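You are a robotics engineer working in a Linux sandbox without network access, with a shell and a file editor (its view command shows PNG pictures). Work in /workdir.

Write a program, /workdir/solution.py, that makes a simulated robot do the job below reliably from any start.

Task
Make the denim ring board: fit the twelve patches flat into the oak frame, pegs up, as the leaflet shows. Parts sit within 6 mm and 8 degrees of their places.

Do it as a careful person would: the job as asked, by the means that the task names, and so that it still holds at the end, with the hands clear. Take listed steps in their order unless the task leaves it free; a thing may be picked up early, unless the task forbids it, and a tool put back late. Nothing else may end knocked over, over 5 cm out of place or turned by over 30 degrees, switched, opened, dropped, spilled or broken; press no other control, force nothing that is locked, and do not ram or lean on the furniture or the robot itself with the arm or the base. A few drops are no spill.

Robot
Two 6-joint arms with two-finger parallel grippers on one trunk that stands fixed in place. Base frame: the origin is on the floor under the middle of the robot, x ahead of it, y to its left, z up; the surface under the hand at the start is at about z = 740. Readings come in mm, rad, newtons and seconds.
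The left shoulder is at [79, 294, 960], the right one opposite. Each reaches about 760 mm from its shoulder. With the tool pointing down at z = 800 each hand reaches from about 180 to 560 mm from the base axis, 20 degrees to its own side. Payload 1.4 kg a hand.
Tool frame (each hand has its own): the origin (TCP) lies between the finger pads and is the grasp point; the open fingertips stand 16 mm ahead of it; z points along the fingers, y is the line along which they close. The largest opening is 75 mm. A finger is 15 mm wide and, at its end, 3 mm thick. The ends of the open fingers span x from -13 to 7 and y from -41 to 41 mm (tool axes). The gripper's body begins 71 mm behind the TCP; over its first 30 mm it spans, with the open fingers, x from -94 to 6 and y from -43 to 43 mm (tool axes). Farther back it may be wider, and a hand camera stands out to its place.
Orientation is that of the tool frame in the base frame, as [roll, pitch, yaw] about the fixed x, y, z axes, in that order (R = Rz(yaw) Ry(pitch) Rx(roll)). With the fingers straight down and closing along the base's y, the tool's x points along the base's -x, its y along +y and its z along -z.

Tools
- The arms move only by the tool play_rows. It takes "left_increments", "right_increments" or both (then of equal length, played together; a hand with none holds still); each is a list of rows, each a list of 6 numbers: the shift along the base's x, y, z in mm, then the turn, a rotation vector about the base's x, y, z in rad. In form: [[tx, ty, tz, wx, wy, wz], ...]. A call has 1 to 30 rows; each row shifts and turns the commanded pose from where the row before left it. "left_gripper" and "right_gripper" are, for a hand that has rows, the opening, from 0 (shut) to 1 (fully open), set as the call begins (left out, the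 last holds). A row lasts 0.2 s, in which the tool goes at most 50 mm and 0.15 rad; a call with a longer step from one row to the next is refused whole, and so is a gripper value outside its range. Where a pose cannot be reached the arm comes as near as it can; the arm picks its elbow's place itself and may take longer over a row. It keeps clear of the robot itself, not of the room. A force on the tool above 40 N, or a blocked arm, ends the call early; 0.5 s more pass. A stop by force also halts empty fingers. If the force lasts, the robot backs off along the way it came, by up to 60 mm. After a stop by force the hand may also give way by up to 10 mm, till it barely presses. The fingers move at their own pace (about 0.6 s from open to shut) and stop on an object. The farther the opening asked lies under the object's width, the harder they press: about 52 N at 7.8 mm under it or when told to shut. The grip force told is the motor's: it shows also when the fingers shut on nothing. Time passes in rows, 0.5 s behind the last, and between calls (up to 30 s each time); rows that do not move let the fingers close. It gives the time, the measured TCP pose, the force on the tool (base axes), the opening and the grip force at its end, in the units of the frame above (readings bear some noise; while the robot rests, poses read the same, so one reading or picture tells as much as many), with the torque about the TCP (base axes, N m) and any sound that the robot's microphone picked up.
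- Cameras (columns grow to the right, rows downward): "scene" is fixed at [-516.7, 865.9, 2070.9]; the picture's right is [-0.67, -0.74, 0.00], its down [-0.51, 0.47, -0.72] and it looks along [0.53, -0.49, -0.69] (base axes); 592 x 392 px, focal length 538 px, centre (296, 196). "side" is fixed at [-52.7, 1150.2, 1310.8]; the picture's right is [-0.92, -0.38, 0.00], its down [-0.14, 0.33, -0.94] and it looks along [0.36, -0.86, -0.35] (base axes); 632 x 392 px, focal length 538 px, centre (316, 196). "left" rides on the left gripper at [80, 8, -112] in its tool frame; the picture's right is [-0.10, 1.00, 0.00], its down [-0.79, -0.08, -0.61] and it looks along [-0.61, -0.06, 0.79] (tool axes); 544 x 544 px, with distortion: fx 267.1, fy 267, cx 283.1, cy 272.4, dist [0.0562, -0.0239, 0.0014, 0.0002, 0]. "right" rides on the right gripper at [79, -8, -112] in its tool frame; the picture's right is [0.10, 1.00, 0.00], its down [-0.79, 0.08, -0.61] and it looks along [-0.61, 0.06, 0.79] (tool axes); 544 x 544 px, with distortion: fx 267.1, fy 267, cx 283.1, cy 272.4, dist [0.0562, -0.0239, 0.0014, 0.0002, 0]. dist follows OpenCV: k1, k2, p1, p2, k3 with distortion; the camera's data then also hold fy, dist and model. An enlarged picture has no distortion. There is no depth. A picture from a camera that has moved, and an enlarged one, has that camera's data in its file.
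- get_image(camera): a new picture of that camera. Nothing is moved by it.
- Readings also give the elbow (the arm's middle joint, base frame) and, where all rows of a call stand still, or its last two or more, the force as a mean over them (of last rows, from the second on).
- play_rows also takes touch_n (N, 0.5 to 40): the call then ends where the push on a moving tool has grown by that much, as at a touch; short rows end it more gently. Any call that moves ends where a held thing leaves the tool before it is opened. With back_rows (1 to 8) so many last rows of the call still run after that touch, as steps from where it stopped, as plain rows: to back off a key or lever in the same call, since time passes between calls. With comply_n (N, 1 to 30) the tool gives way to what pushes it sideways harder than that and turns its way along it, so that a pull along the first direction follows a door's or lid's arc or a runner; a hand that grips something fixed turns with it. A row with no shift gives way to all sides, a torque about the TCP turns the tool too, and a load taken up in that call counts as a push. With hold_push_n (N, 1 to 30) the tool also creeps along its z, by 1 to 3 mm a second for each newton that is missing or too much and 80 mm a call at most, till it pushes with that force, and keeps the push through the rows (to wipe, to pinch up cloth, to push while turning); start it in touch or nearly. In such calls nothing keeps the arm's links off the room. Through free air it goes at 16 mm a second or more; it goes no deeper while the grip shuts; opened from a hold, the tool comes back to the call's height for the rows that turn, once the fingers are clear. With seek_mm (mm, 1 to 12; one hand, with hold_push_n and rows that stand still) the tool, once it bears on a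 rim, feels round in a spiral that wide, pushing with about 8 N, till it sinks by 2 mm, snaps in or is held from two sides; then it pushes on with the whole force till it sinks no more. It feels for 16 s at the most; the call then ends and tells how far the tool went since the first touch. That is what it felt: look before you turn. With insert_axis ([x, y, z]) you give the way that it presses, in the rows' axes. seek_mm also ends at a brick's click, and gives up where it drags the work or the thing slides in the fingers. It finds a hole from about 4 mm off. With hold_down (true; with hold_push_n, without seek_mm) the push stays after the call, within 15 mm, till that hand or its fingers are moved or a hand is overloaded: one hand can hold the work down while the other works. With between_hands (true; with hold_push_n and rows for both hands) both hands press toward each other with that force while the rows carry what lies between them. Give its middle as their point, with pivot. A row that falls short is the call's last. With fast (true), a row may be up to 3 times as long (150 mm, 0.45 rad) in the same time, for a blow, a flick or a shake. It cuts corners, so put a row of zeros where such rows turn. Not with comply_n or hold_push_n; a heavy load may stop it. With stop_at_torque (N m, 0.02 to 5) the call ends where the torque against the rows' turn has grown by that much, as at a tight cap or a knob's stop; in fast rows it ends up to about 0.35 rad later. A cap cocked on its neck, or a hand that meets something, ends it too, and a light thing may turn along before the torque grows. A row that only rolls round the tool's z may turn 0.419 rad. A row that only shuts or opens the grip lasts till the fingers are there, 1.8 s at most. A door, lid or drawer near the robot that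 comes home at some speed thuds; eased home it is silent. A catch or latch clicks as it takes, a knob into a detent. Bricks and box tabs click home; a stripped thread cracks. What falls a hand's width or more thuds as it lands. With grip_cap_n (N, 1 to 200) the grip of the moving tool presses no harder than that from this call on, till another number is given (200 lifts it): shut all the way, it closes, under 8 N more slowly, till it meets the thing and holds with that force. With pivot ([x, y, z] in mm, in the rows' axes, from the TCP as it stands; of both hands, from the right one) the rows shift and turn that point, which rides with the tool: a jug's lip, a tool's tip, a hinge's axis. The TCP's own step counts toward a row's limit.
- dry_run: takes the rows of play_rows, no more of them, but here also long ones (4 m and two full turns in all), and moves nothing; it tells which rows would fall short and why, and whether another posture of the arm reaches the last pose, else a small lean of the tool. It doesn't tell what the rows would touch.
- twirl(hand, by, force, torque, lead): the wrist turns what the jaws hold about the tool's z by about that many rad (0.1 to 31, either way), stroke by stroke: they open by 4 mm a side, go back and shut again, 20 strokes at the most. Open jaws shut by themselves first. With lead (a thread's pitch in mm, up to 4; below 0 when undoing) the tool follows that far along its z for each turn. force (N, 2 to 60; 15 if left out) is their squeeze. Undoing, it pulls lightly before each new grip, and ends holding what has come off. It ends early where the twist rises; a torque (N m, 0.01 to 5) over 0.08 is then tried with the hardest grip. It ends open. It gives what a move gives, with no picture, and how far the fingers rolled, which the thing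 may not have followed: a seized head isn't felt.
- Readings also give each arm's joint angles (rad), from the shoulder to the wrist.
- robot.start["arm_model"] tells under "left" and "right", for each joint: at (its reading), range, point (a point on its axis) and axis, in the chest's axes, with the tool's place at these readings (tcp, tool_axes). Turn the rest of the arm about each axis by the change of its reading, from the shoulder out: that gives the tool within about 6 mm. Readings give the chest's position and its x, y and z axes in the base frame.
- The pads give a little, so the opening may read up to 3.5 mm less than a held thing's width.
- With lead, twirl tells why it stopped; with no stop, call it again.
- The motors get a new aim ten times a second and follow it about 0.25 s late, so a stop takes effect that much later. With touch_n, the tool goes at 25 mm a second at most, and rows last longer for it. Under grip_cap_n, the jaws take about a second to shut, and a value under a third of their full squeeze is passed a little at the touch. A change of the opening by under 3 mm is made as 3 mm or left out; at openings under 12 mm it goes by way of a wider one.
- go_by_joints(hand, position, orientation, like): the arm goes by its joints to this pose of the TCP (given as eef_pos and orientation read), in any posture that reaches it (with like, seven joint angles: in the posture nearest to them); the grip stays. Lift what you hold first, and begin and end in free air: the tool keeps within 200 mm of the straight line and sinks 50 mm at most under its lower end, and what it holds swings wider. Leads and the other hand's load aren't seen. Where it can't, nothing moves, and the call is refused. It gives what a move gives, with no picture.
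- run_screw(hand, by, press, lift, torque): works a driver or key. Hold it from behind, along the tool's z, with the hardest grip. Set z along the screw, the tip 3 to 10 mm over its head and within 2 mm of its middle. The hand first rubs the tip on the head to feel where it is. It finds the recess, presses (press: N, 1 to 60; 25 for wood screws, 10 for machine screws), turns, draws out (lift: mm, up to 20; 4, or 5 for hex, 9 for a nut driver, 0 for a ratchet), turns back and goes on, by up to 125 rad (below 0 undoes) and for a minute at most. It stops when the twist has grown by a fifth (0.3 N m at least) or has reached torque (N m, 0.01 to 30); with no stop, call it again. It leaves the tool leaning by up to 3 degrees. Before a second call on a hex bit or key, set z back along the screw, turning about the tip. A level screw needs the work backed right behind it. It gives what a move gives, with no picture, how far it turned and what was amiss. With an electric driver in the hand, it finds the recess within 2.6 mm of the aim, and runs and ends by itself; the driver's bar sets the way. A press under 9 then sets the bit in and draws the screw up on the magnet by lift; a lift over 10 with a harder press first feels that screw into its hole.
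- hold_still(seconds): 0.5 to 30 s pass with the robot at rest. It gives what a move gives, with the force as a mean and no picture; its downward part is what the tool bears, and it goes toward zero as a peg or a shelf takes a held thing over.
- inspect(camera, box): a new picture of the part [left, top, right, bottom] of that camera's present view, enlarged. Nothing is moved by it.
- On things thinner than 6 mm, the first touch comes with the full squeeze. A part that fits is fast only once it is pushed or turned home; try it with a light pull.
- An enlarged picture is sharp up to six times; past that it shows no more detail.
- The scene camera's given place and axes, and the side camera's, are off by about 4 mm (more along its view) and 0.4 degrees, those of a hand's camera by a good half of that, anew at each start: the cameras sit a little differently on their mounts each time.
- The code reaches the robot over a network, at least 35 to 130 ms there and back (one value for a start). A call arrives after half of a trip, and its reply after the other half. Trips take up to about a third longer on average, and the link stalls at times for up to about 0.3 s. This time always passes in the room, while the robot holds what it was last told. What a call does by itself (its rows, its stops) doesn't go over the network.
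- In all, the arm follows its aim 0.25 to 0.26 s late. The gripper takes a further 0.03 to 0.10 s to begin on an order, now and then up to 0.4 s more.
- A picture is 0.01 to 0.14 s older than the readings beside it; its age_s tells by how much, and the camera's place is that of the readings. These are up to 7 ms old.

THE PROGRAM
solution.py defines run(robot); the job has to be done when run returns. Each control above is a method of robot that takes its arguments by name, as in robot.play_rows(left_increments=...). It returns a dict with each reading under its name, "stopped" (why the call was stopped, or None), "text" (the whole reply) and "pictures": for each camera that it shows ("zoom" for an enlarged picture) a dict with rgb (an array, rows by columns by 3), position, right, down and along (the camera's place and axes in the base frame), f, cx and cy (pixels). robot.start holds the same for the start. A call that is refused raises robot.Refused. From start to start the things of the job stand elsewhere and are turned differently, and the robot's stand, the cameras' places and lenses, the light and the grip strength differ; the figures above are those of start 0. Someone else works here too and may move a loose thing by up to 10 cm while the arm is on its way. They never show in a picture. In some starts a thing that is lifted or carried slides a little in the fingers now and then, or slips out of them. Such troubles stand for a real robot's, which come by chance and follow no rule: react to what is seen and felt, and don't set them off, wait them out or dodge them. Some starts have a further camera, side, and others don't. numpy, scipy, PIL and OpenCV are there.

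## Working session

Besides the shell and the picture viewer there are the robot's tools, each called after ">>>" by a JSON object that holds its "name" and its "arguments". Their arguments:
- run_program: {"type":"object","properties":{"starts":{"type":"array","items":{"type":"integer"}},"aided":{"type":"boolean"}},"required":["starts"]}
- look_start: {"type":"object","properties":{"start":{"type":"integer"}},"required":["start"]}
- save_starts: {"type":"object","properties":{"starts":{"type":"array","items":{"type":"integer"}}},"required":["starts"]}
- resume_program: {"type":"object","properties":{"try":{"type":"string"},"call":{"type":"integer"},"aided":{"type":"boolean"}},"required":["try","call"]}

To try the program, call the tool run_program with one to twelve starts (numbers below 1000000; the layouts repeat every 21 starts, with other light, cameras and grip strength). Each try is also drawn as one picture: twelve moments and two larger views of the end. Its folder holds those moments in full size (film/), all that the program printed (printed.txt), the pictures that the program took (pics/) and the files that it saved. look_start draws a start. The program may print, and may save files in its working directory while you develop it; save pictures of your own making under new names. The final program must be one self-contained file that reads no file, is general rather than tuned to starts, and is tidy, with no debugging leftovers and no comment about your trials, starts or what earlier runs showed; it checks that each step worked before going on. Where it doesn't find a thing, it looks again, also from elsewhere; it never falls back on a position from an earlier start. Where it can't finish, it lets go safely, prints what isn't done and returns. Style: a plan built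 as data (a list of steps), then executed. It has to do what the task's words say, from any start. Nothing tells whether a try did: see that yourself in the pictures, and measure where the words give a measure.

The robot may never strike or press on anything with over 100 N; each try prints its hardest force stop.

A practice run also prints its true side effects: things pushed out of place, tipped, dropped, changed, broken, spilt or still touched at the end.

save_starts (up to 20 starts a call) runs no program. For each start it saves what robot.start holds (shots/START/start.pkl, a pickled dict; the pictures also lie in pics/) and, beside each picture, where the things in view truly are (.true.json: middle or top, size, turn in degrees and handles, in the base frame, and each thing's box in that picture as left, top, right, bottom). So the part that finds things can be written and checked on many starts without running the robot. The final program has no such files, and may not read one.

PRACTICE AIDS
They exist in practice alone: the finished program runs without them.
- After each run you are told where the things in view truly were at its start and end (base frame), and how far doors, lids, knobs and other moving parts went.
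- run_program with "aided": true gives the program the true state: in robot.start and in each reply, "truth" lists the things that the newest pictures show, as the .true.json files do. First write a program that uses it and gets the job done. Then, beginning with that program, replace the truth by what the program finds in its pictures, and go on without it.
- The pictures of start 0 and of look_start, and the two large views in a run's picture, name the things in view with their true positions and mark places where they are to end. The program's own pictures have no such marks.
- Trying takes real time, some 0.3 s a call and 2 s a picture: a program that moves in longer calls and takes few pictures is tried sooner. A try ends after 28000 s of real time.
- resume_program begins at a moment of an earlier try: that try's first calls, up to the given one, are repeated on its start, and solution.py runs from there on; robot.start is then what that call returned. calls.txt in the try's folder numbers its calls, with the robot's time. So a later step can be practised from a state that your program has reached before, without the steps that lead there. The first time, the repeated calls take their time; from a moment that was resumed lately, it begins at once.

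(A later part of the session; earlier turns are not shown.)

```bash
cd /workdir/dev; cat final.sh build.sh; wc -l src/*.py; cat src/10_head.py src/20_kin.py
```

```text
#!/bin/sh
# the program without its trace lines -> solution.py
cd /workdir/dev; cat src/*.py | grep -v 'trace_log(' > ../solution.py; python3 -m py_compile ../solution.py && wc -l ../solution.py
#!/bin/sh
# build.sh [extra files]: src + extras -> solution.py
cd /workdir/dev; cat src/*.py "$@" > ../solution.py; python3 -m py_compile ../solution.py && wc -l ../solution.py
  178 src/10_head.py
  176 src/20_kin.py
  225 src/30_vision.py
  199 src/32_find.py
  166 src/40_arm.py
  259 src/50_plan.py
  617 src/60_job.py
 1820 total
"""Make the denim ring board: fit twelve pegged patches into the oak frame, row by row.

The hand cameras find the frame and the patches by fitting their outlines; the same fits
calibrate each arm.  A patch is taken by its peg, set down beside its place and slid home.
Lengths are in mm, angles in rad, poses are 4 x 4 matrices in the base frame.
"""
import itertools
from collections import namedtuple

import cv2
import numpy as np
from scipy.ndimage import gaussian_filter1d, maximum_filter1d
from scipy.optimize import linear_sum_assignment
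from scipy.spatial.transform import Rotation

DEG = np.pi / 180
HANDS = {"left": 1, "right": -1}
UP = np.array([0.0, 0.0, 1.0])
ANGLES = np.arange(72) * 5 * DEG
FAN = np.c_[np.cos(ANGLES), np.sin(ANGLES)]
MAX_OPENING = 75.0
TABLE = 740.0

# The board as the leaflet draws it from above: x to the right, y away from the maker,
# z up from the table.  Rows are listed in the leaflet's order, each from right to left.
FRAME_OUT = (132.0, 104.0)
FRAME_IN = (117.2, 89.0)
RIM, FLOOR = 18.0, 9.0
THICK, PEG_GRIPPED, PEG_TOP, PEG_RADIUS = 9.0, 28.0, 37.0, 7.0
SEAM, STITCH = 1.36, 4.35
LEAFLET = [
    [("grey", [(76.7, 25.0), (117.2, 21.75), (117.2, 88.5), (58.6, 88.5)]),
     ("cream", [(-4.1, 31.45), (76.7, 25.0), (58.6, 88.5), (12.05, 88.5)]),
     ("dark", [(-48.6, 35.0), (-4.1, 31.45), (12.05, 88.5), (-64.65, 88.5)]),
     ("pale", [(-117.2, 40.5), (-48.6, 35.0), (-64.65, 88.5), (-117.2, 88.5)])],
    [("pale", [(38.55, -30.8), (117.2, -23.7), (117.2, 21.75), (56.65, 26.6)]),
     ("dark", [(-8.0, -35.0), (38.55, -30.8), (56.65, 26.6), (-24.1, 33.05)]),
     ("cream", [(-78.6, -41.4), (-8.0, -35.0), (-24.1, 33.05), (-62.6, 36.15)]),
     ("grey", [(-117.2, -44.9), (-78.6, -41.4), (-62.6, 36.15), (-117.2, 40.5)])],
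    [("cream", [(74.7, -88.5), (117.2, -88.5), (117.2, -23.7), (58.7, -29.0)]),
     ("grey", [(1.9, -88.5), (74.7, -88.5), (58.7, -29.0), (16.1, -32.85)]),
     ("pale", [(-46.75, -88.5), (1.9, -88.5), (16.1, -32.85), (-62.8, -40.0)]),
     ("dark", [(-117.2, -88.5), (-46.75, -88.5), (-62.8, -40.0), (-117.2, -44.9)])],
]
# Each row is built from both ends.  Its last patch is a wedge that slides in from the maker's side.
COLUMN_ORDER = [(0, 3, 2, 1), (0, 3, 1, 2), (0, 3, 2, 1)]
# The last row has little room: its patches go in tipped by this much, the far edge first.
TIPPED = 8 * DEG


# ---------------------------------------------------------------- geometry

def turn(vector):
    return cv2.Rodrigues(np.array(vector, float))[0]


def turn_vector(R):
    return Rotation.from_matrix(R).as_rotvec()


def pose(position=(0, 0, 0), R=None):
    T = np.eye(4)
    T[:3, 3] = position
    if R is not None:
        T[:3, :3] = R
    return T


def flat_pose(x, y, z, yaw=0.0):
    return pose((x, y, z), turn((0, 0, yaw)))


def twist(six):
    """The pose for a small shift and turn; untwist is its inverse."""
    return pose(six[:3], turn(six[3:]))


def untwist(T):
    return np.r_[T[:3, 3], turn_vector(T[:3, :3])]


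def inverse(T):
    return pose(-T[:3, :3].T @ T[:3, 3], T[:3, :3].T)


def apply(T, points):
    return np.asarray(points, float) @ T[:3, :3].T + T[:3, 3]


def shifted(T, by):
    return pose(T[:3, 3] + by, T[:3, :3])


def twist_map(T):
    """Carries a twist given in the axes of T's source over to those of its target."""
    R, A = T[:3, :3], np.zeros((6, 6))
    A[:3, :3] = A[3:, 3:] = R
    A[:3, 3:] = np.cross(T[:3, 3], R.T).T
    return A


def yaw_of(T):
    return np.arctan2(T[1, 0] - T[0, 1], T[0, 0] + T[1, 1])


def unturned(T):
    """The pose with its lean but without its yaw."""
    return T @ flat_pose(0, 0, 0, -yaw_of(T))


def lean_of(T):
    return np.arccos(np.clip(T[2, 2], -1, 1))


def wrap(angle):
    return (angle + np.pi) % (2 * np.pi) - np.pi


def dot(a, b):
    return (a * b).sum(-1)


def unit(v):
    return v / np.maximum(np.linalg.norm(v, axis=-1, keepdims=True), 1e-9)


def at_height(points, z):
    return np.c_[points, np.full(len(points), float(z))]


def prism(polygon, low, high):
    return np.r_[at_height(polygon, low), at_height(polygon, high)]


def rectangle(half):
    return np.array([(-1, -1), (1, -1), (1, 1), (-1, 1)]) * np.array(half, float)


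def outward(polygon):
    """Outward normals of the sides of an anticlockwise polygon."""
    along = unit(np.roll(polygon, -1, 0) - polygon)
    return np.c_[along[:, 1], -along[:, 0]]


def grown(polygon, by):
    n = outward(polygon)
    before = np.roll(n, 1, 0)
    return polygon + by * (n + before) / (1 + (n * before).sum(1))[:, None]


def centroid(polygon):
    m = cv2.moments(np.float32(polygon))
    return np.array([m["m10"], m["m01"]]) / m["m00"]


class Patch:
    """One patch.  Its own origin lies under its peg, its axes are those of the board."""

    def __init__(self, row, column, colour, cell):
        cell = np.array(cell)
        self.row, self.column, self.colour = row, column, colour
        self.name = f"{colour} patch {column + 1} of row {row + 1}"
        last = row == len(LEAFLET) - 1
        # It is pushed toward its end of the row, and toward the rows beyond or else the near rim.
        self.push = np.array([np.sign(COLUMN_ORDER[row][-1] - column), -1 if last else 1])
        self.tip = turn((-TIPPED * last, 0, 0))
        self.home = centroid(cell)
        self.outline = grown(cell, -SEAM / 2) - self.home
        self.pose = None
        self.fitted = False
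        self.bad_grasps = []

    def corners(self, T, z=0.0):
        return apply(T, at_height(self.outline, z))


def leaflet_patches():
    return [Patch(row, column, *LEAFLET[row][column]) for row, order in enumerate(COLUMN_ORDER) for column in order]


# ---------------------------------------------------------------- the arms' build

SHOULDER_OUT, UPPER_ARM, FOREARM, WRIST, ELBOW_BEND = 20.0, 264.0, 252.3, 73.9, 0.24
TCP_FROM_WRIST = np.array([44.0, 0.0, 166.3])
TURNING = [0, 1, 3, 4, 5, 6]
LINK_KG = (1.5, 1.0, 0.85, 0.8)

Sighting = namedtuple("Sighting", "hand tool read")


def tool_turn(heading, tilt):
    """Fingers down, closing level; the camera trails the heading and the tips lean along it."""
    return turn((0, 0, heading)) @ turn((0, -tilt, 0)) @ np.diag([-1.0, 1.0, -1.0])


class Linkage:
    """Nominal kinematics of one arm."""

    def __init__(self, hand, start):
        model = start["arm_model"][hand]
        self.side = HANDS[hand]
        self.base = np.array(start["chest position"]) + [*model["point"][0][:2], 0]
        self.low, self.high = np.array(model["range"])[TURNING].T

    def chain(self, q):
        """The joints' points and axes, and the tool's pose, at joint angles q."""
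        s = self.side
        plane = turn((0, 0, -s * q[0]))
        pitches = (q[1], q[1] + q[2] - ELBOW_BEND, q[1] + q[2] + q[3])
        links = [plane @ [np.sin(a), 0, np.cos(a)] * length
                 for a, length in zip(pitches, (UPPER_ARM, FOREARM, WRIST))]
        points = self.base + np.cumsum([np.zeros(3), SHOULDER_OUT * plane[:, 0], *links, np.zeros(3)], 0)
        wrist = plane @ turn((0, pitches[2], 0))
        R = wrist @ turn((-s * (q[4] - np.pi / 2), 0, 0)) @ turn((0, 0, -s * q[5]))
        axes = np.array([-s * UP, *[plane[:, 1]] * 3, -s * wrist[:, 0], -s * R[:, 2]])
        return points, axes, pose(points[5] + R @ TCP_FROM_WRIST, R)

    def solve(self, T):
        """Joint angles for one or many tool poses, and by how much the arm could stretch farther."""
        R, z = T[..., :3, :3], T[..., :3, 2]
        w = T[..., :3, 3] - R @ TCP_FROM_WRIST - self.base
        swing = np.arctan2(w[..., 1], w[..., 0])
        out = np.stack([np.cos(swing), np.sin(swing), 0 * swing], -1)
        pitch = np.arctan2(dot(z, out), z[..., 2]) % (2 * np.pi)
        r, h = dot(w, out) - SHOULDER_OUT - WRIST * np.sin(pitch), w[..., 2] - WRIST * np.cos(pitch)
        span = np.hypot(r, h)
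        bend = np.arccos(np.clip((span ** 2 - UPPER_ARM ** 2 - FOREARM ** 2) / (2 * UPPER_ARM * FOREARM), -1, 1))
        lift = np.arctan2(r, h) - np.arctan2(FOREARM * np.sin(bend), UPPER_ARM + FOREARM * np.cos(bend))
        x = np.cos(pitch)[..., None] * out - np.sin(pitch)[..., None] * UP
        sideways = np.arcsin(np.clip(z[..., 1] * out[..., 0] - z[..., 0] * out[..., 1], -1, 1))
        roll = np.arctan2(dot(R[..., 0], np.cross(z, x)), dot(R[..., 0], x))
        q = [-self.side * swing, lift, bend + ELBOW_BEND, pitch - lift - bend - ELBOW_BEND,
             np.pi / 2 + self.side * sideways, -self.side * roll]
        return np.stack(q, -1), UPPER_ARM + FOREARM - span

    def gravity(self, points, axes, T):
        """Rough torque of the links' weight on each joint, in N m."""
        centres = ((points[1] + points[2]) / 2, (points[2] + points[3]) / 2, points[4], apply(T, (-40, 0, -100)))
        torque = np.zeros(6)
        for last, centre, kg in zip((1, 2, 3, 5), centres, LINK_KG):
            moment = np.cross(centre - points[:last + 1], -9.81e-3 * kg * UP)
            torque[:last + 1] += (moment * axes[:last + 1]).sum(1)
        return torque


class Calibration:
    """What the readings get wrong, estimated from all sightings of the frame.

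    Its state: the frame's x, y, the table's z and the frame's yaw; then for each arm six
    joint offsets, the sag of four joints under their load, the camera's seat and the arm's.
    """

    ARM_SPREAD = np.r_[np.array([0.5, 0.7, 0.6, 3.5, 2.5, 3, 0.03, 0.08, 0.4, 0.6]) * DEG,
                       [0.5] * 3, [0.3 * DEG] * 3, 13, 7, 6, 0.4 * DEG, 0.9 * DEG, 0.2 * DEG]
    PLAY = np.array([0.22, 0.16, 0.2, 0.25, 0.22, 0.22]) * DEG
    NOISE = np.diag([0.3] * 3 + [0.05 * DEG] * 3) ** 2

    def __init__(self, linkages):
        self.linkages, self.sightings = linkages, []
        self.guess = np.r_[0, 0, TABLE, 0, np.zeros(44)]
        self.spread = np.r_[60, 60, 1, 8 * DEG, self.ARM_SPREAD, self.ARM_SPREAD]
        self.state, self.cov = self.guess.copy(), np.diag(self.spread ** 2)

    def begin(self, frame):
        self.guess[:4] = self.state[:4] = *frame[:3, 3], yaw_of(frame)

    def shift_camera(self, hand, shift):
        self.guess[self.part(hand)][10:13] = self.state[self.part(hand)][10:13] = shift

    def fix_frame(self):
        """From here on the frame is the datum, and sightings only correct the arms."""
        self.guess[:4], self.spread[:4] = self.state[:4], (0.01, 0.01, 0.01, 1e-4)

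    @property
    def frame(self):
        return flat_pose(*self.state[:4])

    @property
    def table(self):
        return self.state[2]

    @staticmethod
    def part(hand):
        return slice(4, 26) if hand == "left" else slice(26, 48)

    def seat(self, hand):
        base = pose(self.linkages[hand].base)
        return base @ twist(self.state[self.part(hand)][16:]) @ inverse(base)

    def bent(self, hand, q):
        """The joints' points and axes, the tool's pose and the joints' loads at readings q."""
        linkage, own = self.linkages[hand], self.state[self.part(hand)]
        load = linkage.gravity(*linkage.chain(q))[1:5]
        return *linkage.chain(q + own[:6] + np.r_[0, own[6:10] * load, 0]), load

    def real(self, hand, read):
        """Where the tool really is when it reads so."""
        q, _ = self.linkages[hand].solve(read)
        return self.seat(hand) @ self.bent(hand, q)[2] @ inverse(self.linkages[hand].chain(q)[2]) @ read

    def to_read(self, hand, real):
        """What the tool reads when it really is there."""
        read = real
        for _ in range(4):
            read = real @ inverse(self.real(hand, read)) @ read
        return read

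    def room(self, hand, real):
        """Stretch left (mm) and the least distance to a joint's stop (rad) at one or many tool poses."""
        linkage = self.linkages[hand]
        q, slack = linkage.solve(inverse(self.seat(hand)) @ real)
        q = q - self.state[self.part(hand)][:6]
        return slack, np.minimum(q - linkage.low, linkage.high - q)[..., [0, 1, 3, 4, 5]].min(-1)

    def mount(self, view):
        """The camera's pose in the tool's axes."""
        return twist(self.state[self.part(view.hand)][10:16]) @ inverse(view.tool) @ view.read

    def camera(self, view):
        return self.real(view.hand, view.tool) @ self.mount(view)

    def sensitivity(self, view, on_frame):
        """How a thing's pose in the camera moves with the state, and with the joints' play."""
        linkage = self.linkages[view.hand]
        points, axes, _, load = self.bent(view.hand, linkage.solve(view.tool)[0])
        back = inverse(self.camera(view))
        joints = -twist_map(back @ self.seat(view.hand)) @ np.c_[np.cross(points, axes), axes].T
        J = np.zeros((6, len(self.state)))
        J[:, self.part(view.hand)] = np.c_[joints, joints[:, 1:5] * load, -twist_map(inverse(self.mount(view))),
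                                           -twist_map(back @ pose(linkage.base))]
        J[:, :4] = twist_map(back @ pose(self.state[:3]))[:, [0, 1, 2, 5]] * [on_frame, on_frame, 1, on_frame]
        return J, (joints * self.PLAY ** 2) @ joints.T

    def doubt(self, view, on_frame):
        """Covariance of a thing's pose in the camera, if its pose on the table or frame is known."""
        J, play = self.sensitivity(view, on_frame)
        return J @ self.cov @ J.T + play + self.NOISE

    def learn(self, view, seen, cov):
        """Take in the frame's pose as seen in a view.  Sightings that disagree count less."""
        self.sightings.append((Sighting(view.hand, view.tool, view.read), seen, cov))
        for _ in range(3 if len(self.sightings) < 14 else 1):
            normal = np.diag(self.spread ** -2.0)
            pull = normal @ (self.guess - self.state)
            for index, (past, seen, cov) in enumerate(self.sightings):
                J, play = self.sensitivity(past, True)
                miss = untwist(seen @ inverse(self.frame) @ self.camera(past))
                weight = np.linalg.inv(cov + play + self.NOISE)
                if index < len(self.sightings) - 1:
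                    weight /= 1 + miss @ weight @ miss / 30
                normal += J.T @ weight @ J
                pull += J.T @ weight @ miss
            self.cov = np.linalg.inv(normal)
            self.state = self.state + self.cov @ pull
```

```bash
cd /workdir/dev; cat src/60_job.py | head -c 29000
```

```text
# ---------------------------------------------------------------- finding things

# Hand poses (x, y outward, z, heading outward and tilt in degrees) that look over the table.
PARKED = (260, 410, 1000, 20, 0)
SURVEY = [(245, 380, 990, 20, -2), (340, 405, 1030, 35, 12), (520, 380, 1000, 10, 20), (350, 310, 1040, 0, 8),
          (500, 210, 1000, -10, 20), (380, 120, 1030, -20, 10), (320, 110, 980, -40, 0), (245, 210, 990, -25, -2)]
SECOND_SURVEY = [(420, 330, 1050, 15, 18), (420, 200, 1050, -15, 18), (400, 90, 1040, -35, 18), (330, 180, 1040, -10, 10)]
# Views of the frame that calibrate an arm: heading aside (degrees), distance, least tilt.
ROUND_FRAME = [(0, 380, 10), (-50, 340, 15), (0, 300, 35), (45, 340, 15), (0, 270, 10)]
SEARCH_POINTS = list(itertools.product((280, 480, 680), range(-550, 551, 220)))
# How far a patch may lie from where it is thought to: in shift, rise, yaw and lean.
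ON_TABLE = (4.0, 1.0, 4 * DEG, 0.3 * DEG)
IN_FRAME = (2.0, 2.0, 2 * DEG, 2 * DEG)
ASKEW = (4.0, 5.0, 6 * DEG, 6 * DEG)
# A piece of cloth that differs from a patch by more than this is another one.
UNLIKE = 14.0


class Trouble(Exception):
    """A step can't be done; the message says what was seen or felt."""


class Mishap(Trouble):
    """A move did not work, but another try may."""


def stance(arm, x, y, z, heading, tilt):
    return pose((x, arm.side * y, z), tool_turn(arm.side * heading * DEG, tilt * DEG))


class Lookout:
    """The robot and what it knows of the table, with the skills to get about and to look."""

    def __init__(self, robot):
        self.calibration = Calibration({hand: Linkage(hand, robot.start) for hand in HANDS})
        self.arms = {hand: Arm(robot, hand, self.calibration) for hand in HANDS}
        self.patches = leaflet_patches()
        self.ground = Ground()
        self.views = []
        self.arm = None

    def use(self, hand):
        """One arm works at a time; the other waits at its side."""
        if self.arm not in (None, self.arms[hand]):
            self.park()
        self.arm = self.arms[hand]

    def park(self):
        if self.arm is not None:
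            self.travel(stance(self.arm, *PARKED))
        self.arm = None

    def travel(self, goal, step=35.0, **options):
        """Move through free air: round the robot's beam, and beside the leaflet only straight in and out."""
        limit = self.calibration.frame[0, 3] + FRAME_OUT[1] - 30
        here, waypoints = self.arm.pose, [goal]
        way = offset(here, goal)
        if self.calibration.sightings and (abs(way[1]) > 30 or np.linalg.norm(way[3:]) > 15 * DEG):
            waypoints = [shifted(T, (limit - T[0, 3], 0, 0)) for T in (here, goal) if T[0, 3] > limit] + [goal]
        path = [off_the_beam(self.arm.hand, T) for leg in zip([here] + waypoints, waypoints) for T in between(*leg, step, 0.12)]
        return self.arm.move(*path[:-1], goal, step=45, **options)

    def known(self, *but):
        return [patch for patch in self.patches if patch.pose is not None and patch not in but]

    @property
    def fitted(self):
        return [patch for patch in self.patches if patch.fitted]

    def planner(self, *but):
        return Planner(self.calibration, self.ground, self.known(*but))

    def place_of(self, patch):
        return self.calibration.frame @ flat_pose(*patch.home, FLOOR)

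    def on_board(self, T):
        return inverse(self.calibration.frame) @ T

    def heights(self, patch, T):
        """How far the corners of a patch's underside stand above the frame's floor."""
        return patch.corners(self.on_board(T))[:, 2] - FLOOR

    def lies_in(self, patch, T, distance, angle):
        """Whether a patch at T lies flat on the frame's floor, within so much of its place."""
        lying = self.on_board(T)
        return (np.linalg.norm(lying[:2, 3] - patch.home) < distance and abs(yaw_of(lying)) < angle
                and self.heights(patch, T).max() < 3.5)

    def on_table(self, T):
        return flat_pose(*T[:2, 3], self.calibration.table, yaw_of(T))

    def over_frame(self, T):
        return (abs(self.on_board(T)[:2, 3]) < FRAME_OUT).all()

    def lies_on_table(self, T):
        return lean_of(T) < 5 * DEG and T[2, 3] < self.calibration.table + 7 and not self.over_frame(T)

    def survey(self, hand, stances):
        self.use(hand)
        for entry in stances:
            self.arm.move(stance(self.arm, *entry))
            self.views.append(self.arm.look())

    def take_stock(self):
        """Look over the whole table with both hands."""
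        for arm in self.arms.values():
            arm.move(stance(arm, *PARKED))
        for hand in HANDS:
            self.survey(hand, SURVEY)
            self.calibration.shift_camera(hand, camera_shift(self.views[-len(SURVEY):]))

    def find_frame(self):
        for looks_again in (None, *HANDS):
            if looks_again:
                self.survey(looks_again, SECOND_SURVEY)
            candidates = [(view.cut(outline).mean(), view, rough) for view in self.views
                          for outline, rough in frame_outlines(view, self.calibration.camera(view))]
            for _, view, rough in sorted(candidates, key=lambda entry: entry[0]):
                self.calibration.begin(rough)
                if fit_frame(view, self.calibration, search=True):
                    return
        raise Trouble("the frame is not to be seen")

    def calibrate_arm(self, hand, planner):
        """Look at the frame from several sides, and from further ones if it shows too seldom."""
        self.use(hand)
        unused, fitted = [view for view in self.views if view.hand == hand], 0
        for veer in (0, 20, -20):
            for aside, distance, tilt in ROUND_FRAME:
                T = planner.vantage(hand, self.calibration.frame[:3, 3], (aside + veer) * DEG, distance, tilt)
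                if T is not None and self.arm.move(T):
                    self.views.append(self.arm.look())
                    unused.insert(0, self.views[-1])
            for _ in range(2):
                missed = [view for view in unused if not fit_frame(view, self.calibration, search=True)]
                unused, fitted = missed, fitted + len(unused) - len(missed)
            if fitted > 3:
                return
        raise Trouble(f"the {hand} camera doesn't make out the frame")

    def calibrate(self):
        """Calibrate both arms on the frame, then map the table from all views so far."""
        self.ground.bare[:] = 1
        planner = self.planner()
        for hand in reversed(HANDS):
            self.calibrate_arm(hand, planner)
        self.calibration.fix_frame()
        self.ground.bare[:] = 0
        for view in self.views:
            self.ground.note(view, self.calibration.camera(view), self.calibration.table)

    def note_pose(self, patch, T):
        """Note where a patch was seen.  It lies no lower than the table or the frame's floor."""
        sunk = max(FLOOR - self.on_board(T)[2, 3], 0) * self.over_frame(T)
        patch.pose = self.on_table(T) if self.lies_on_table(T) else shifted(T, sunk * UP)
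        self.ground.clear_round(T[:3, 3], 60)

    def recognise(self):
        """Tell which patch each piece of cloth seen so far is, and note where it lies."""
        found = [blob for view in self.views for blob in cloth_blobs(view, self.calibration.camera(view), self.calibration)]
        groups = []
        for blob in sorted(found, key=lambda blob: blob.grain):
            group = next((group for group in groups if np.linalg.norm(group[0].middle - blob.middle) < 25), None)
            if group is None:
                groups.append([blob])
            elif blob.grain < 1.5 * group[0].grain:
                group.append(blob)
        cost, poses = np.zeros((len(groups), len(self.patches))), {}
        for (g, group), (p, patch) in itertools.product(enumerate(groups), enumerate(self.patches)):
            matches = [resemblance(blob, patch, self.calibration.table) for blob in group]
            cost[g, p] = np.median([match[0] for match in matches]) + 0.5 * group[0].grain
            poses[g, p] = min(matches[:2], key=lambda match: match[0])[1]
        for g, p in zip(*linear_sum_assignment(np.minimum(cost, UNLIKE))):
            if cost[g, p] < UNLIKE:
                self.note_pose(self.patches[p], poses[g, p])

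    def find_patches(self):
        self.recognise()
        for patch in self.patches:
            if patch.pose is None:
                self.search(patch)

    def pegs_mask(self, view, camera, but):
        mask = view.blind.copy()
        for patch in self.known(but):
            view.hide(mask, apply(inverse(camera) @ patch.pose, PEG_BODY), 3)
        return mask

    def camera_at_frame(self, view, patch=None, seen=None):
        """The camera's pose as the frame's edges give it.  A patch at `seen` in the camera may hide some."""
        mask = self.pegs_mask(view, self.calibration.camera(view), patch)
        if patch is not None:
            view.hide(mask, apply(seen, PEG_BODY), 4)
            if self.heights(patch, self.calibration.camera(view) @ seen).max() > THICK / 2:
                view.hide(mask, apply(seen, prism(patch.outline, 0, THICK)), 4)
        fit = fit_frame(view, self.calibration, mask)
        return self.calibration.camera(view) if fit is None else self.calibration.frame @ inverse(fit.pose)

    @property
    def camera(self):
        """Where the working hand's camera is once the arm has come to rest."""
        self.arm.rest()
        return self.calibration.camera(self.arm.sighting)

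    def spot(self, patch, T, spread, least_share=LIKELY):
        """Look closely for a patch that lies about at T.  Gives its pose in the camera, or None."""
        expected = inverse(self.camera) @ T
        view = self.arm.look_at(apply(expected, at_height(grown(patch.outline, 4 + 2 * spread[0]), THICK)))
        prior = self.calibration.doubt(view, False) + spread_about(expected, *spread)
        return fit_patch(view, patch, expected, prior, self.pegs_mask(view, self.camera, patch), least_share)

    def guesses(self, patch, point):
        """Poses that a lost patch may have, as far as the hand sees now: by its outline, or by its stitches."""
        pieces = cloth_blobs(self.arm.look(), self.camera, self.calibration)
        matches = sorted((resemblance(blob, patch, self.calibration.table) for blob in pieces), key=lambda match: match[0])
        yield from (T for cost, T in matches if cost < UNLIKE)
        view = self.arm.look_at(apply(inverse(self.camera), point + at_height(rectangle((140, 140)), 0)))
        taken = np.array([other.pose[:2, 3] for other in self.known()]).reshape(-1, 2)
        yield from comb(view, self.camera, patch, self.calibration.table, taken)

    def search(self, patch):
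        """Look for a patch, first from three sides round where it last was, then all over the table."""
        last, patch.pose = patch.pose, None
        looks = [(point, 0) for point in SEARCH_POINTS]
        if last is not None:
            looks.sort(key=lambda look: np.linalg.norm(look[0] - last[:2, 3]))
            looks = [(last[:2, 3], aside) for aside in (0, 45, -45)] + looks
        for (x, y), aside in looks:
            point = np.array([x, y, self.calibration.table])
            hand = self.arm.hand if self.arm is not None and abs(y) < 120 else "left" if y > 0 else "right"
            if self.look_from(hand, point, aside, 290, -10):
                for T in self.guesses(patch, point):
                    seen = self.spot(patch, T, ASKEW, CERTAIN)
                    if seen is not None:
                        trace_log("found", patch, self.camera @ seen)
                        self.note_pose(patch, self.camera @ seen)
                        return
        raise Trouble(f"the {patch.name} is not to be seen")

    def look_from(self, hand, point, aside, distance, least_tilt):
        """Bring a hand's camera to where it sees a point, if the arm reaches there."""
        T = self.planner().vantage(hand, point, aside * DEG, distance, least_tilt)
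        if T is None:
            return False
        self.use(hand)
        return self.travel(T, opening=0)

    def inspect_seats(self, patches):
        """Look whether these patches lie flat at their places.  Gives those that don't show so."""
        camera = self.camera_at_frame(self.arm.look())
        for patch in patches:
            seen = self.spot(patch, patch.pose, IN_FRAME)
            patch.fitted = False
            if seen is not None:
                # A patch that is as good as on the floor is on it, which pins down its distance.
                ray, rise = (camera @ seen - camera)[:3, 3], self.on_board(camera @ seen)[2, 3] - FLOOR
                lying = shifted(camera @ seen, -ray * rise / ray[2] * (-4 < rise < 2.5))
                trace_log("seat", patch, self.on_board(lying))
                if self.lies_in(patch, lying, 5.2, 5 * DEG):
                    patch.pose, patch.fitted = lying, True
        return [patch for patch in patches if not patch.fitted]

    def review(self, patches):
        """Look at patches in the frame from as many sides as it takes to see them well seated."""
        hands = sorted(HANDS, key=lambda hand: self.arms[hand] is not self.arm)
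        for hand, aside in itertools.product(hands, (0, 35, -35)):
            if not patches:
                return
            point = np.mean([patch.pose[:3, 3] for patch in patches], 0) + (20, 0, 0)
            if self.look_from(hand, point, aside, 250, 10):
                patches = self.inspect_seats(patches)
        for patch in patches:
            patch.fitted = False


# ---------------------------------------------------------------- the job

# A patch is pushed home against one side at a time: how hard along its row, and how hard across it.
PUSHES = [(1, 0), (0.4, 1), (0.2, 0.2)]
LIGHT_GRIP = 5.0
CAUGHT = 6.0


class Workshop(Lookout):
    """The skills that handle patches."""

    def lifted(self, T):
        """A tool pose raised to the height at which patches are carried."""
        return shifted(T, max(self.calibration.table + HOVER - T[2, 3], 0) * UP)

    def reach_for(self, patch, move, opening):
        """Go over a patch and look at it closely.  Gives the tool's pose at its peg, or None if it lies elsewhere."""
        planned = patch.pose
        self.use(move.hand)
        if not self.travel(self.lifted(unturned(planned) @ move.tool), opening=opening):
            raise Mishap("the arm was stopped on its way")
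        seen = self.spot(patch, planned, ON_TABLE if self.lies_on_table(planned) else ASKEW)
        if seen is None:
            self.search(patch)
            return None
        patch.pose = self.camera @ seen
        change = offset(planned, patch.pose)
        if np.linalg.norm(change[:2]) > 15 or np.linalg.norm(change[3:]) > 12 * DEG:
            self.note_pose(patch, patch.pose)
            return None
        return unturned(patch.pose) @ move.tool

    def draw_near(self, patch, drag):
        """Pinch a far patch's peg lightly and bring the patch toward the robot, just clear of the table."""
        target = self.reach_for(patch, drag, NARROW)
        if target is None:
            return
        arm, above = self.arm, self.arm.bowed(target, -36)
        arm.move(shifted(above, 8 * UP), above, step=6)
        arm.settle(above, (1.2, 1.2, 12))
        drop = arm.command[2, 3] - self.calibration.to_read(arm.hand, target)[2, 3]
        arm.follow([(arm.bowed(arm.command, drop + 14), 4)])
        trace_log("at peg", arm, target)
        arm.grip(0, LIGHT_GRIP)
        raised, way = arm.bowed(target, -20), np.zeros(3)
        if arm.opening > PEG_RADIUS:
            arm.move(raised, step=4)
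        if arm.holds and arm.move(shifted(raised, drag.way), shifted(target, drag.way + 8 * UP), step=4):
            way = drag.way
        trace_log("grip", arm.opening)
        # Let go, the patch falls flat toward the upper finger.
        patch.pose = self.on_table(shifted(patch.pose, way + 18 * arm.side * target[:3, 1]))
        self.let_go()

    def take(self, patch, carry):
        """Grip a patch by its peg.  Tells whether it lay where the carry was planned from."""
        target = self.reach_for(patch, carry, OPEN)
        if target is None:
            return False
        arm, up = self.arm, patch.pose[:3, 2]
        there = arm.move(shifted(target, 30 * up), shifted(target, 4 * up), step=10) and arm.settle(target, 1.2)
        trace_log("at peg", arm, target)
        if not there:
            raise Mishap("the fingers don't get to the peg")
        arm.grip(0)
        if not arm.holds:
            raise Mishap(f"the fingers missed the peg (opening {arm.opening:.0f} mm)")
        held = inverse(arm.pose) @ patch.pose
        arm.load, arm.held = patch, shifted(held, (0, -apply(held, PEG_GRIPPED * UP)[1], 0))
        return True

    def check_hold(self):
        self.arm.load.pose = self.arm.pose @ self.arm.held
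        if not self.arm.holds:
            raise Mishap("the patch slipped out of the fingers")

    def carry_to(self, goal):
        """Lift the held patch and bring it over a goal."""
        for _ in range(3):
            there = (self.arm.move(self.lifted(self.arm.pose), step=15) and self.arm.holds
                     and self.travel(self.lifted(goal @ inverse(self.arm.held)), step=25))
            self.check_hold()
            if there:
                return
        raise Mishap("the arm was stopped on its way")

    def let_go(self):
        arm = self.arm
        arm.load = None
        if 4 < arm.opening < OPEN - 3:
            arm.grip(max(OPEN, arm.opening + 14))
        arm.move(self.lifted(arm.pose), step=12)

    def is_bare(self, spot):
        """Whether the table shows bare round a spot, as far as the patch held over it lets it be seen."""
        view = self.arm.look()
        hidden, carried = view.blind.copy(), inverse(self.calibration.mount(view)) @ self.arm.held
        for body in (prism(self.arm.load.outline, 0, THICK), PEG_BODY):
            view.hide(hidden, apply(carried, body), 8)
        needed = np.zeros_like(hidden)
        view.hide(needed, apply(inverse(self.camera), spot + at_height(45 * FAN, THICK / 2)), 1)
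        return sharp_edges(view)[needed > hidden].sum() < 50

    def free_spot(self, *away_from):
        """Where the held patch is best laid down."""
        patch = self.arm.load
        carry = self.planner(patch).onward(self.arm.hand, patch, self.arm.held, self.place_of(patch), away_from)
        if carry.cost == np.inf:
            raise Mishap("there is no free spot within reach")
        return carry.goal

    def set_aside(self, goal):
        """Lay the held patch on a free spot of the table, or on another if that one is taken by now."""
        arm, patch, taken = self.arm, self.arm.load, []
        while True:
            self.carry_to(goal)
            self.see_in_hand()
            if len(taken) > 2 or self.is_bare(goal[:3, 3]):
                break
            trace_log("TAKEN", goal[:2, 3])
            taken.append(goal[:3, 3])
            goal = self.free_spot(*taken)
        target = shifted(goal @ inverse(arm.held), UP)
        arm.move(shifted(target, 4 * UP), step=10)
        arm.settle(target, 1.5)
        self.check_hold()
        patch.pose = self.on_table(patch.pose)
        self.let_go()

    def see_in_hand(self):
        """Note the held patch's pose in the tool's axes.  Tells whether it shows."""
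        arm, mount = self.arm, self.calibration.mount(self.arm.sighting)
        expected = inverse(mount) @ arm.held
        for size in (1, 4):
            view = arm.look_at(apply(expected, at_height(grown(arm.load.outline, 6 + 3 * size), THICK)))
            prior = spread_about(expected @ pose(PEG_GRIPPED * UP), 2 * size, 2 * size, 3 * size * DEG, 3 * size * DEG)
            seen = fit_patch(view, arm.load, expected, prior, self.pegs_mask(view, self.camera, arm.load))
            if seen is not None:
                trace_log("held", arm.load, arm.held, mount @ seen)
                arm.held = mount @ seen
                return True
        return False

    def sight(self):
        """See the held patch against the frame.  Gives the heights of its corners above the floor."""
        arm, patch = self.arm, self.arm.load
        self.check_hold()
        if not self.see_in_hand():
            raise Mishap("the patch doesn't show in the hand")
        view = arm.look()
        back = inverse(self.calibration.mount(view))
        arm.seen = self.camera_at_frame(view, patch, back @ arm.held) @ back
        patch.pose = arm.seen @ arm.held
        trace_log("sight", patch, self.on_board(patch.pose))
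        return self.heights(patch, patch.pose)

    def press(self, *stages):
        """Ease the held patch through poses on the board, each with a light push; then sight it."""
        arm, frame = self.arm, self.calibration.frame
        arm.ease(*[shifted(frame @ T @ inverse(arm.held), arm.leeway(frame[:3, :2] @ push)) for T, push in stages])
        return self.sight()

    def lower(self, above, tolerance):
        """Line the held patch up over its way in and let it sink.  Tells whether it got below the edges round it."""
        arm, patch = self.arm, self.arm.load
        self.sight()
        for _ in range(4):
            arm.correct(above @ inverse(arm.held))
            heights = self.sight()
            miss = patch.corners(patch.pose) - patch.corners(above)
            if np.linalg.norm(miss[:, :2], axis=1).max() < tolerance and np.ptp(miss[:, 2]) < 2.5:
                break
        arm.ease(shifted(arm.seen, -(heights.min() + 1) * UP), step=2)
        return self.sight().min() < CAUGHT

    def tuck_in(self):
        """Slide a tipped patch off the near rim against the row beyond, and level it.  Tells whether it is down."""
        patch = self.arm.load
        for _ in range(3):
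            lying = self.on_board(patch.pose)
            place = np.array([lying[0, 3] if patch.push[0] else patch.home[0], patch.home[1] + 2.5])
            slid = shifted(lying, (*place - lying[:2, 3], -self.heights(patch, patch.pose).min()))
            if self.press((slid, (0, 1)), (slid, (0, 0.4))).min() > CAUGHT:
                return False
            if patch.corners(self.on_board(patch.pose))[:, 1].min() > 0.5 - FRAME_IN[1]:
                break
        return self.press((flat_pose(*place, FLOOR - 1), (0, 0.2))).max() < CAUGHT

    def slide_home(self, home):
        """Push the held patch across its row, along it, and on by what it lacks.  Tells whether it stays on the floor."""
        patch, goal = self.arm.load, flat_pose(*home, FLOOR)
        for _ in range(2):
            beside = flat_pose(self.on_board(patch.pose)[0, 3] if patch.push[0] else home[0], home[1], FLOOR)
            stages = [(beside, (0, 1)), (beside, (0, 0.2))] + [(goal, push) for push in PUSHES]
            if self.press(*[(T, patch.push * push) for T, push in stages]).max() > CAUGHT:
                return False
            lack = home - self.on_board(patch.pose)[:2, 3]
            if np.linalg.norm(lack) < 2.5:
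                return True
        return np.linalg.norm(lack) > 7 or self.press((goal, 0.7 * unit(lack)), (goal, 0.2 * unit(lack))).max() < CAUGHT

    def insert(self):
        """Lower the held patch into the frame short of its place, unless it lies there already, and slide it home."""
        arm, patch = self.arm, self.arm.load
        neighbours = [other.corners(self.on_board(other.pose))[:, :2] for other in self.fitted]
        entry, room, home = way_in(patch, neighbours)
        trace_log("way", entry - patch.home, home - patch.home, room)
        if self.lies_in(patch, patch.pose, 14, 10 * DEG) and self.sight().max() < CAUGHT and self.slide_home(home):
            return
        tipped = lean_of(patch.tip) > 0
        above = self.calibration.frame @ pose((*entry, RIM + 8 + 4 * tipped), patch.tip)
        self.carry_to(above)
        for _ in range(3):
            if self.lower(above, max(0.9, 0.45 * room)) and (not tipped or self.tuck_in()) and self.slide_home(home):
                return
            arm.ease(shifted(arm.seen, 28 * UP), step=5)
        raise Mishap("the patch keeps catching on an edge")

    def lower_in_place(self):
        """Bring the held patch down onto whatever lies under it."""
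        patch = self.arm.load
        corners = patch.corners(self.arm.pose @ self.arm.held)
        beneath = self.ground.at(self.ground.widened(self.planner(patch).heights, 45), corners.mean(0))
        self.arm.move(shifted(self.arm.pose, min(self.calibration.table + beneath + 3 - corners[:, 2].min(), 0) * UP), step=8)

    def free_hand(self):
        """Lay down whatever the hand still holds.  Gives the patch if it isn't on a free spot then."""
        patch = None if self.arm is None else self.arm.load
        if patch is not None:
            try:
                self.check_hold()
                self.set_aside(self.free_spot())
                return None
            except Mishap:
                if self.arm.holds:
                    self.lower_in_place()
        if self.arm is not None:
            self.let_go()
        return patch

    def recover(self):
        """After a mishap, see where a fallen patch lies, or whether one that wouldn't go in has shifted others."""
        held, fallen = self.arm.load, self.free_hand()
        if fallen is not None:
            self.search(fallen)
        elif held is not None:
            self.review(self.fitted)

    def next_move(self, patch):
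        """The patch to move next and how: this one, or the loose one most in the way of the hand."""
        move = self.planner(patch).move(patch, self.place_of(patch))
        if move.cost < np.inf:
            return patch, move
        others = [other for other in self.known(patch) if not other.fitted]
        move = self.planner(patch, *others).move(patch, self.place_of(patch))
        if move.cost == np.inf:
            raise Trouble("no hand reaches it")
        wrist = apply(shifted(move.tool, patch.pose[:3, 3]), (0, 0, -70)) + (move.way / 2 if isinstance(move, Drag) else 0)
        other = min(others, key=lambda other: np.linalg.norm(other.pose[:2, 3] - wrist[:2]))
        move = self.planner(other).staged(other, self.place_of(other), away_from=[patch.pose[:3, 3]], distance=240)
        if move.cost == np.inf:
            raise Trouble("the way to it can't be cleared")
        return other, move

    def perform(self, patch, move):
        if isinstance(move, Drag):
            self.draw_near(patch, move)
        elif self.take(patch, move):
            if self.over_frame(move.goal):
                self.insert()
                self.let_go()
                self.review(self.inspect_seats([patch]))
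            else:
                self.set_aside(move.goal)

    def fit(self, patch):
        """Bring one patch to its place, in as many moves as it takes."""
        trouble = "it doesn't come to lie flat at its place"
        for _ in range(14):
            for earlier in self.patches[:self.patches.index(patch)]:
                if not earlier.fitted:
                    self.fit(earlier)
            if patch.fitted:
                return
            try:
                moving, move = self.next_move(patch)
            except Trouble:
                self.search(patch)
                moving, move = self.next_move(patch)
            trace_log("carry", moving, move)
            grasp = move.hand, heading_of(move.tool) - yaw_of(moving.pose)
            try:
                self.perform(moving, move)
            except Mishap as mishap:
                trouble = str(mishap)
                trace_log("trouble", moving, trouble)
                moving.bad_grasps.append(grasp)
                self.recover()
        if not patch.fitted:
            raise Trouble(trouble)

    def check_rows(self, last):
        """See that the rows up to this one still lie as they should, and mend them if not."""
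        for _ in range(4):
            self.review(self.fitted)
            amiss = [patch for patch in self.patches if patch.row <= last and not patch.fitted]
            if not amiss:
                return
            self.fit(amiss[-1])
        raise Trouble("patches keep leaving their places")


Step = namedtuple("Step", "name action arguments")


def make_plan(shop):
    plan = [Step("look over the table", shop.take_stock, ()),
            Step("find the frame", shop.find_frame, ()),
            Step("calibrate the arms", shop.calibrate, ()),
            Step("find the patches", shop.find_patches, ())]
    for row in range(len(LEAFLET)):
        plan += [Step(f"fit the {patch.name}", shop.fit, (patch,)) for patch in shop.patches if patch.row == row]
        plan += [Step(f"check row {row + 1}", shop.check_rows, (row,))]
    return plan


def run(robot):
    shop = Workshop(robot)
    plan = make_plan(shop)
    for number, step in 
```

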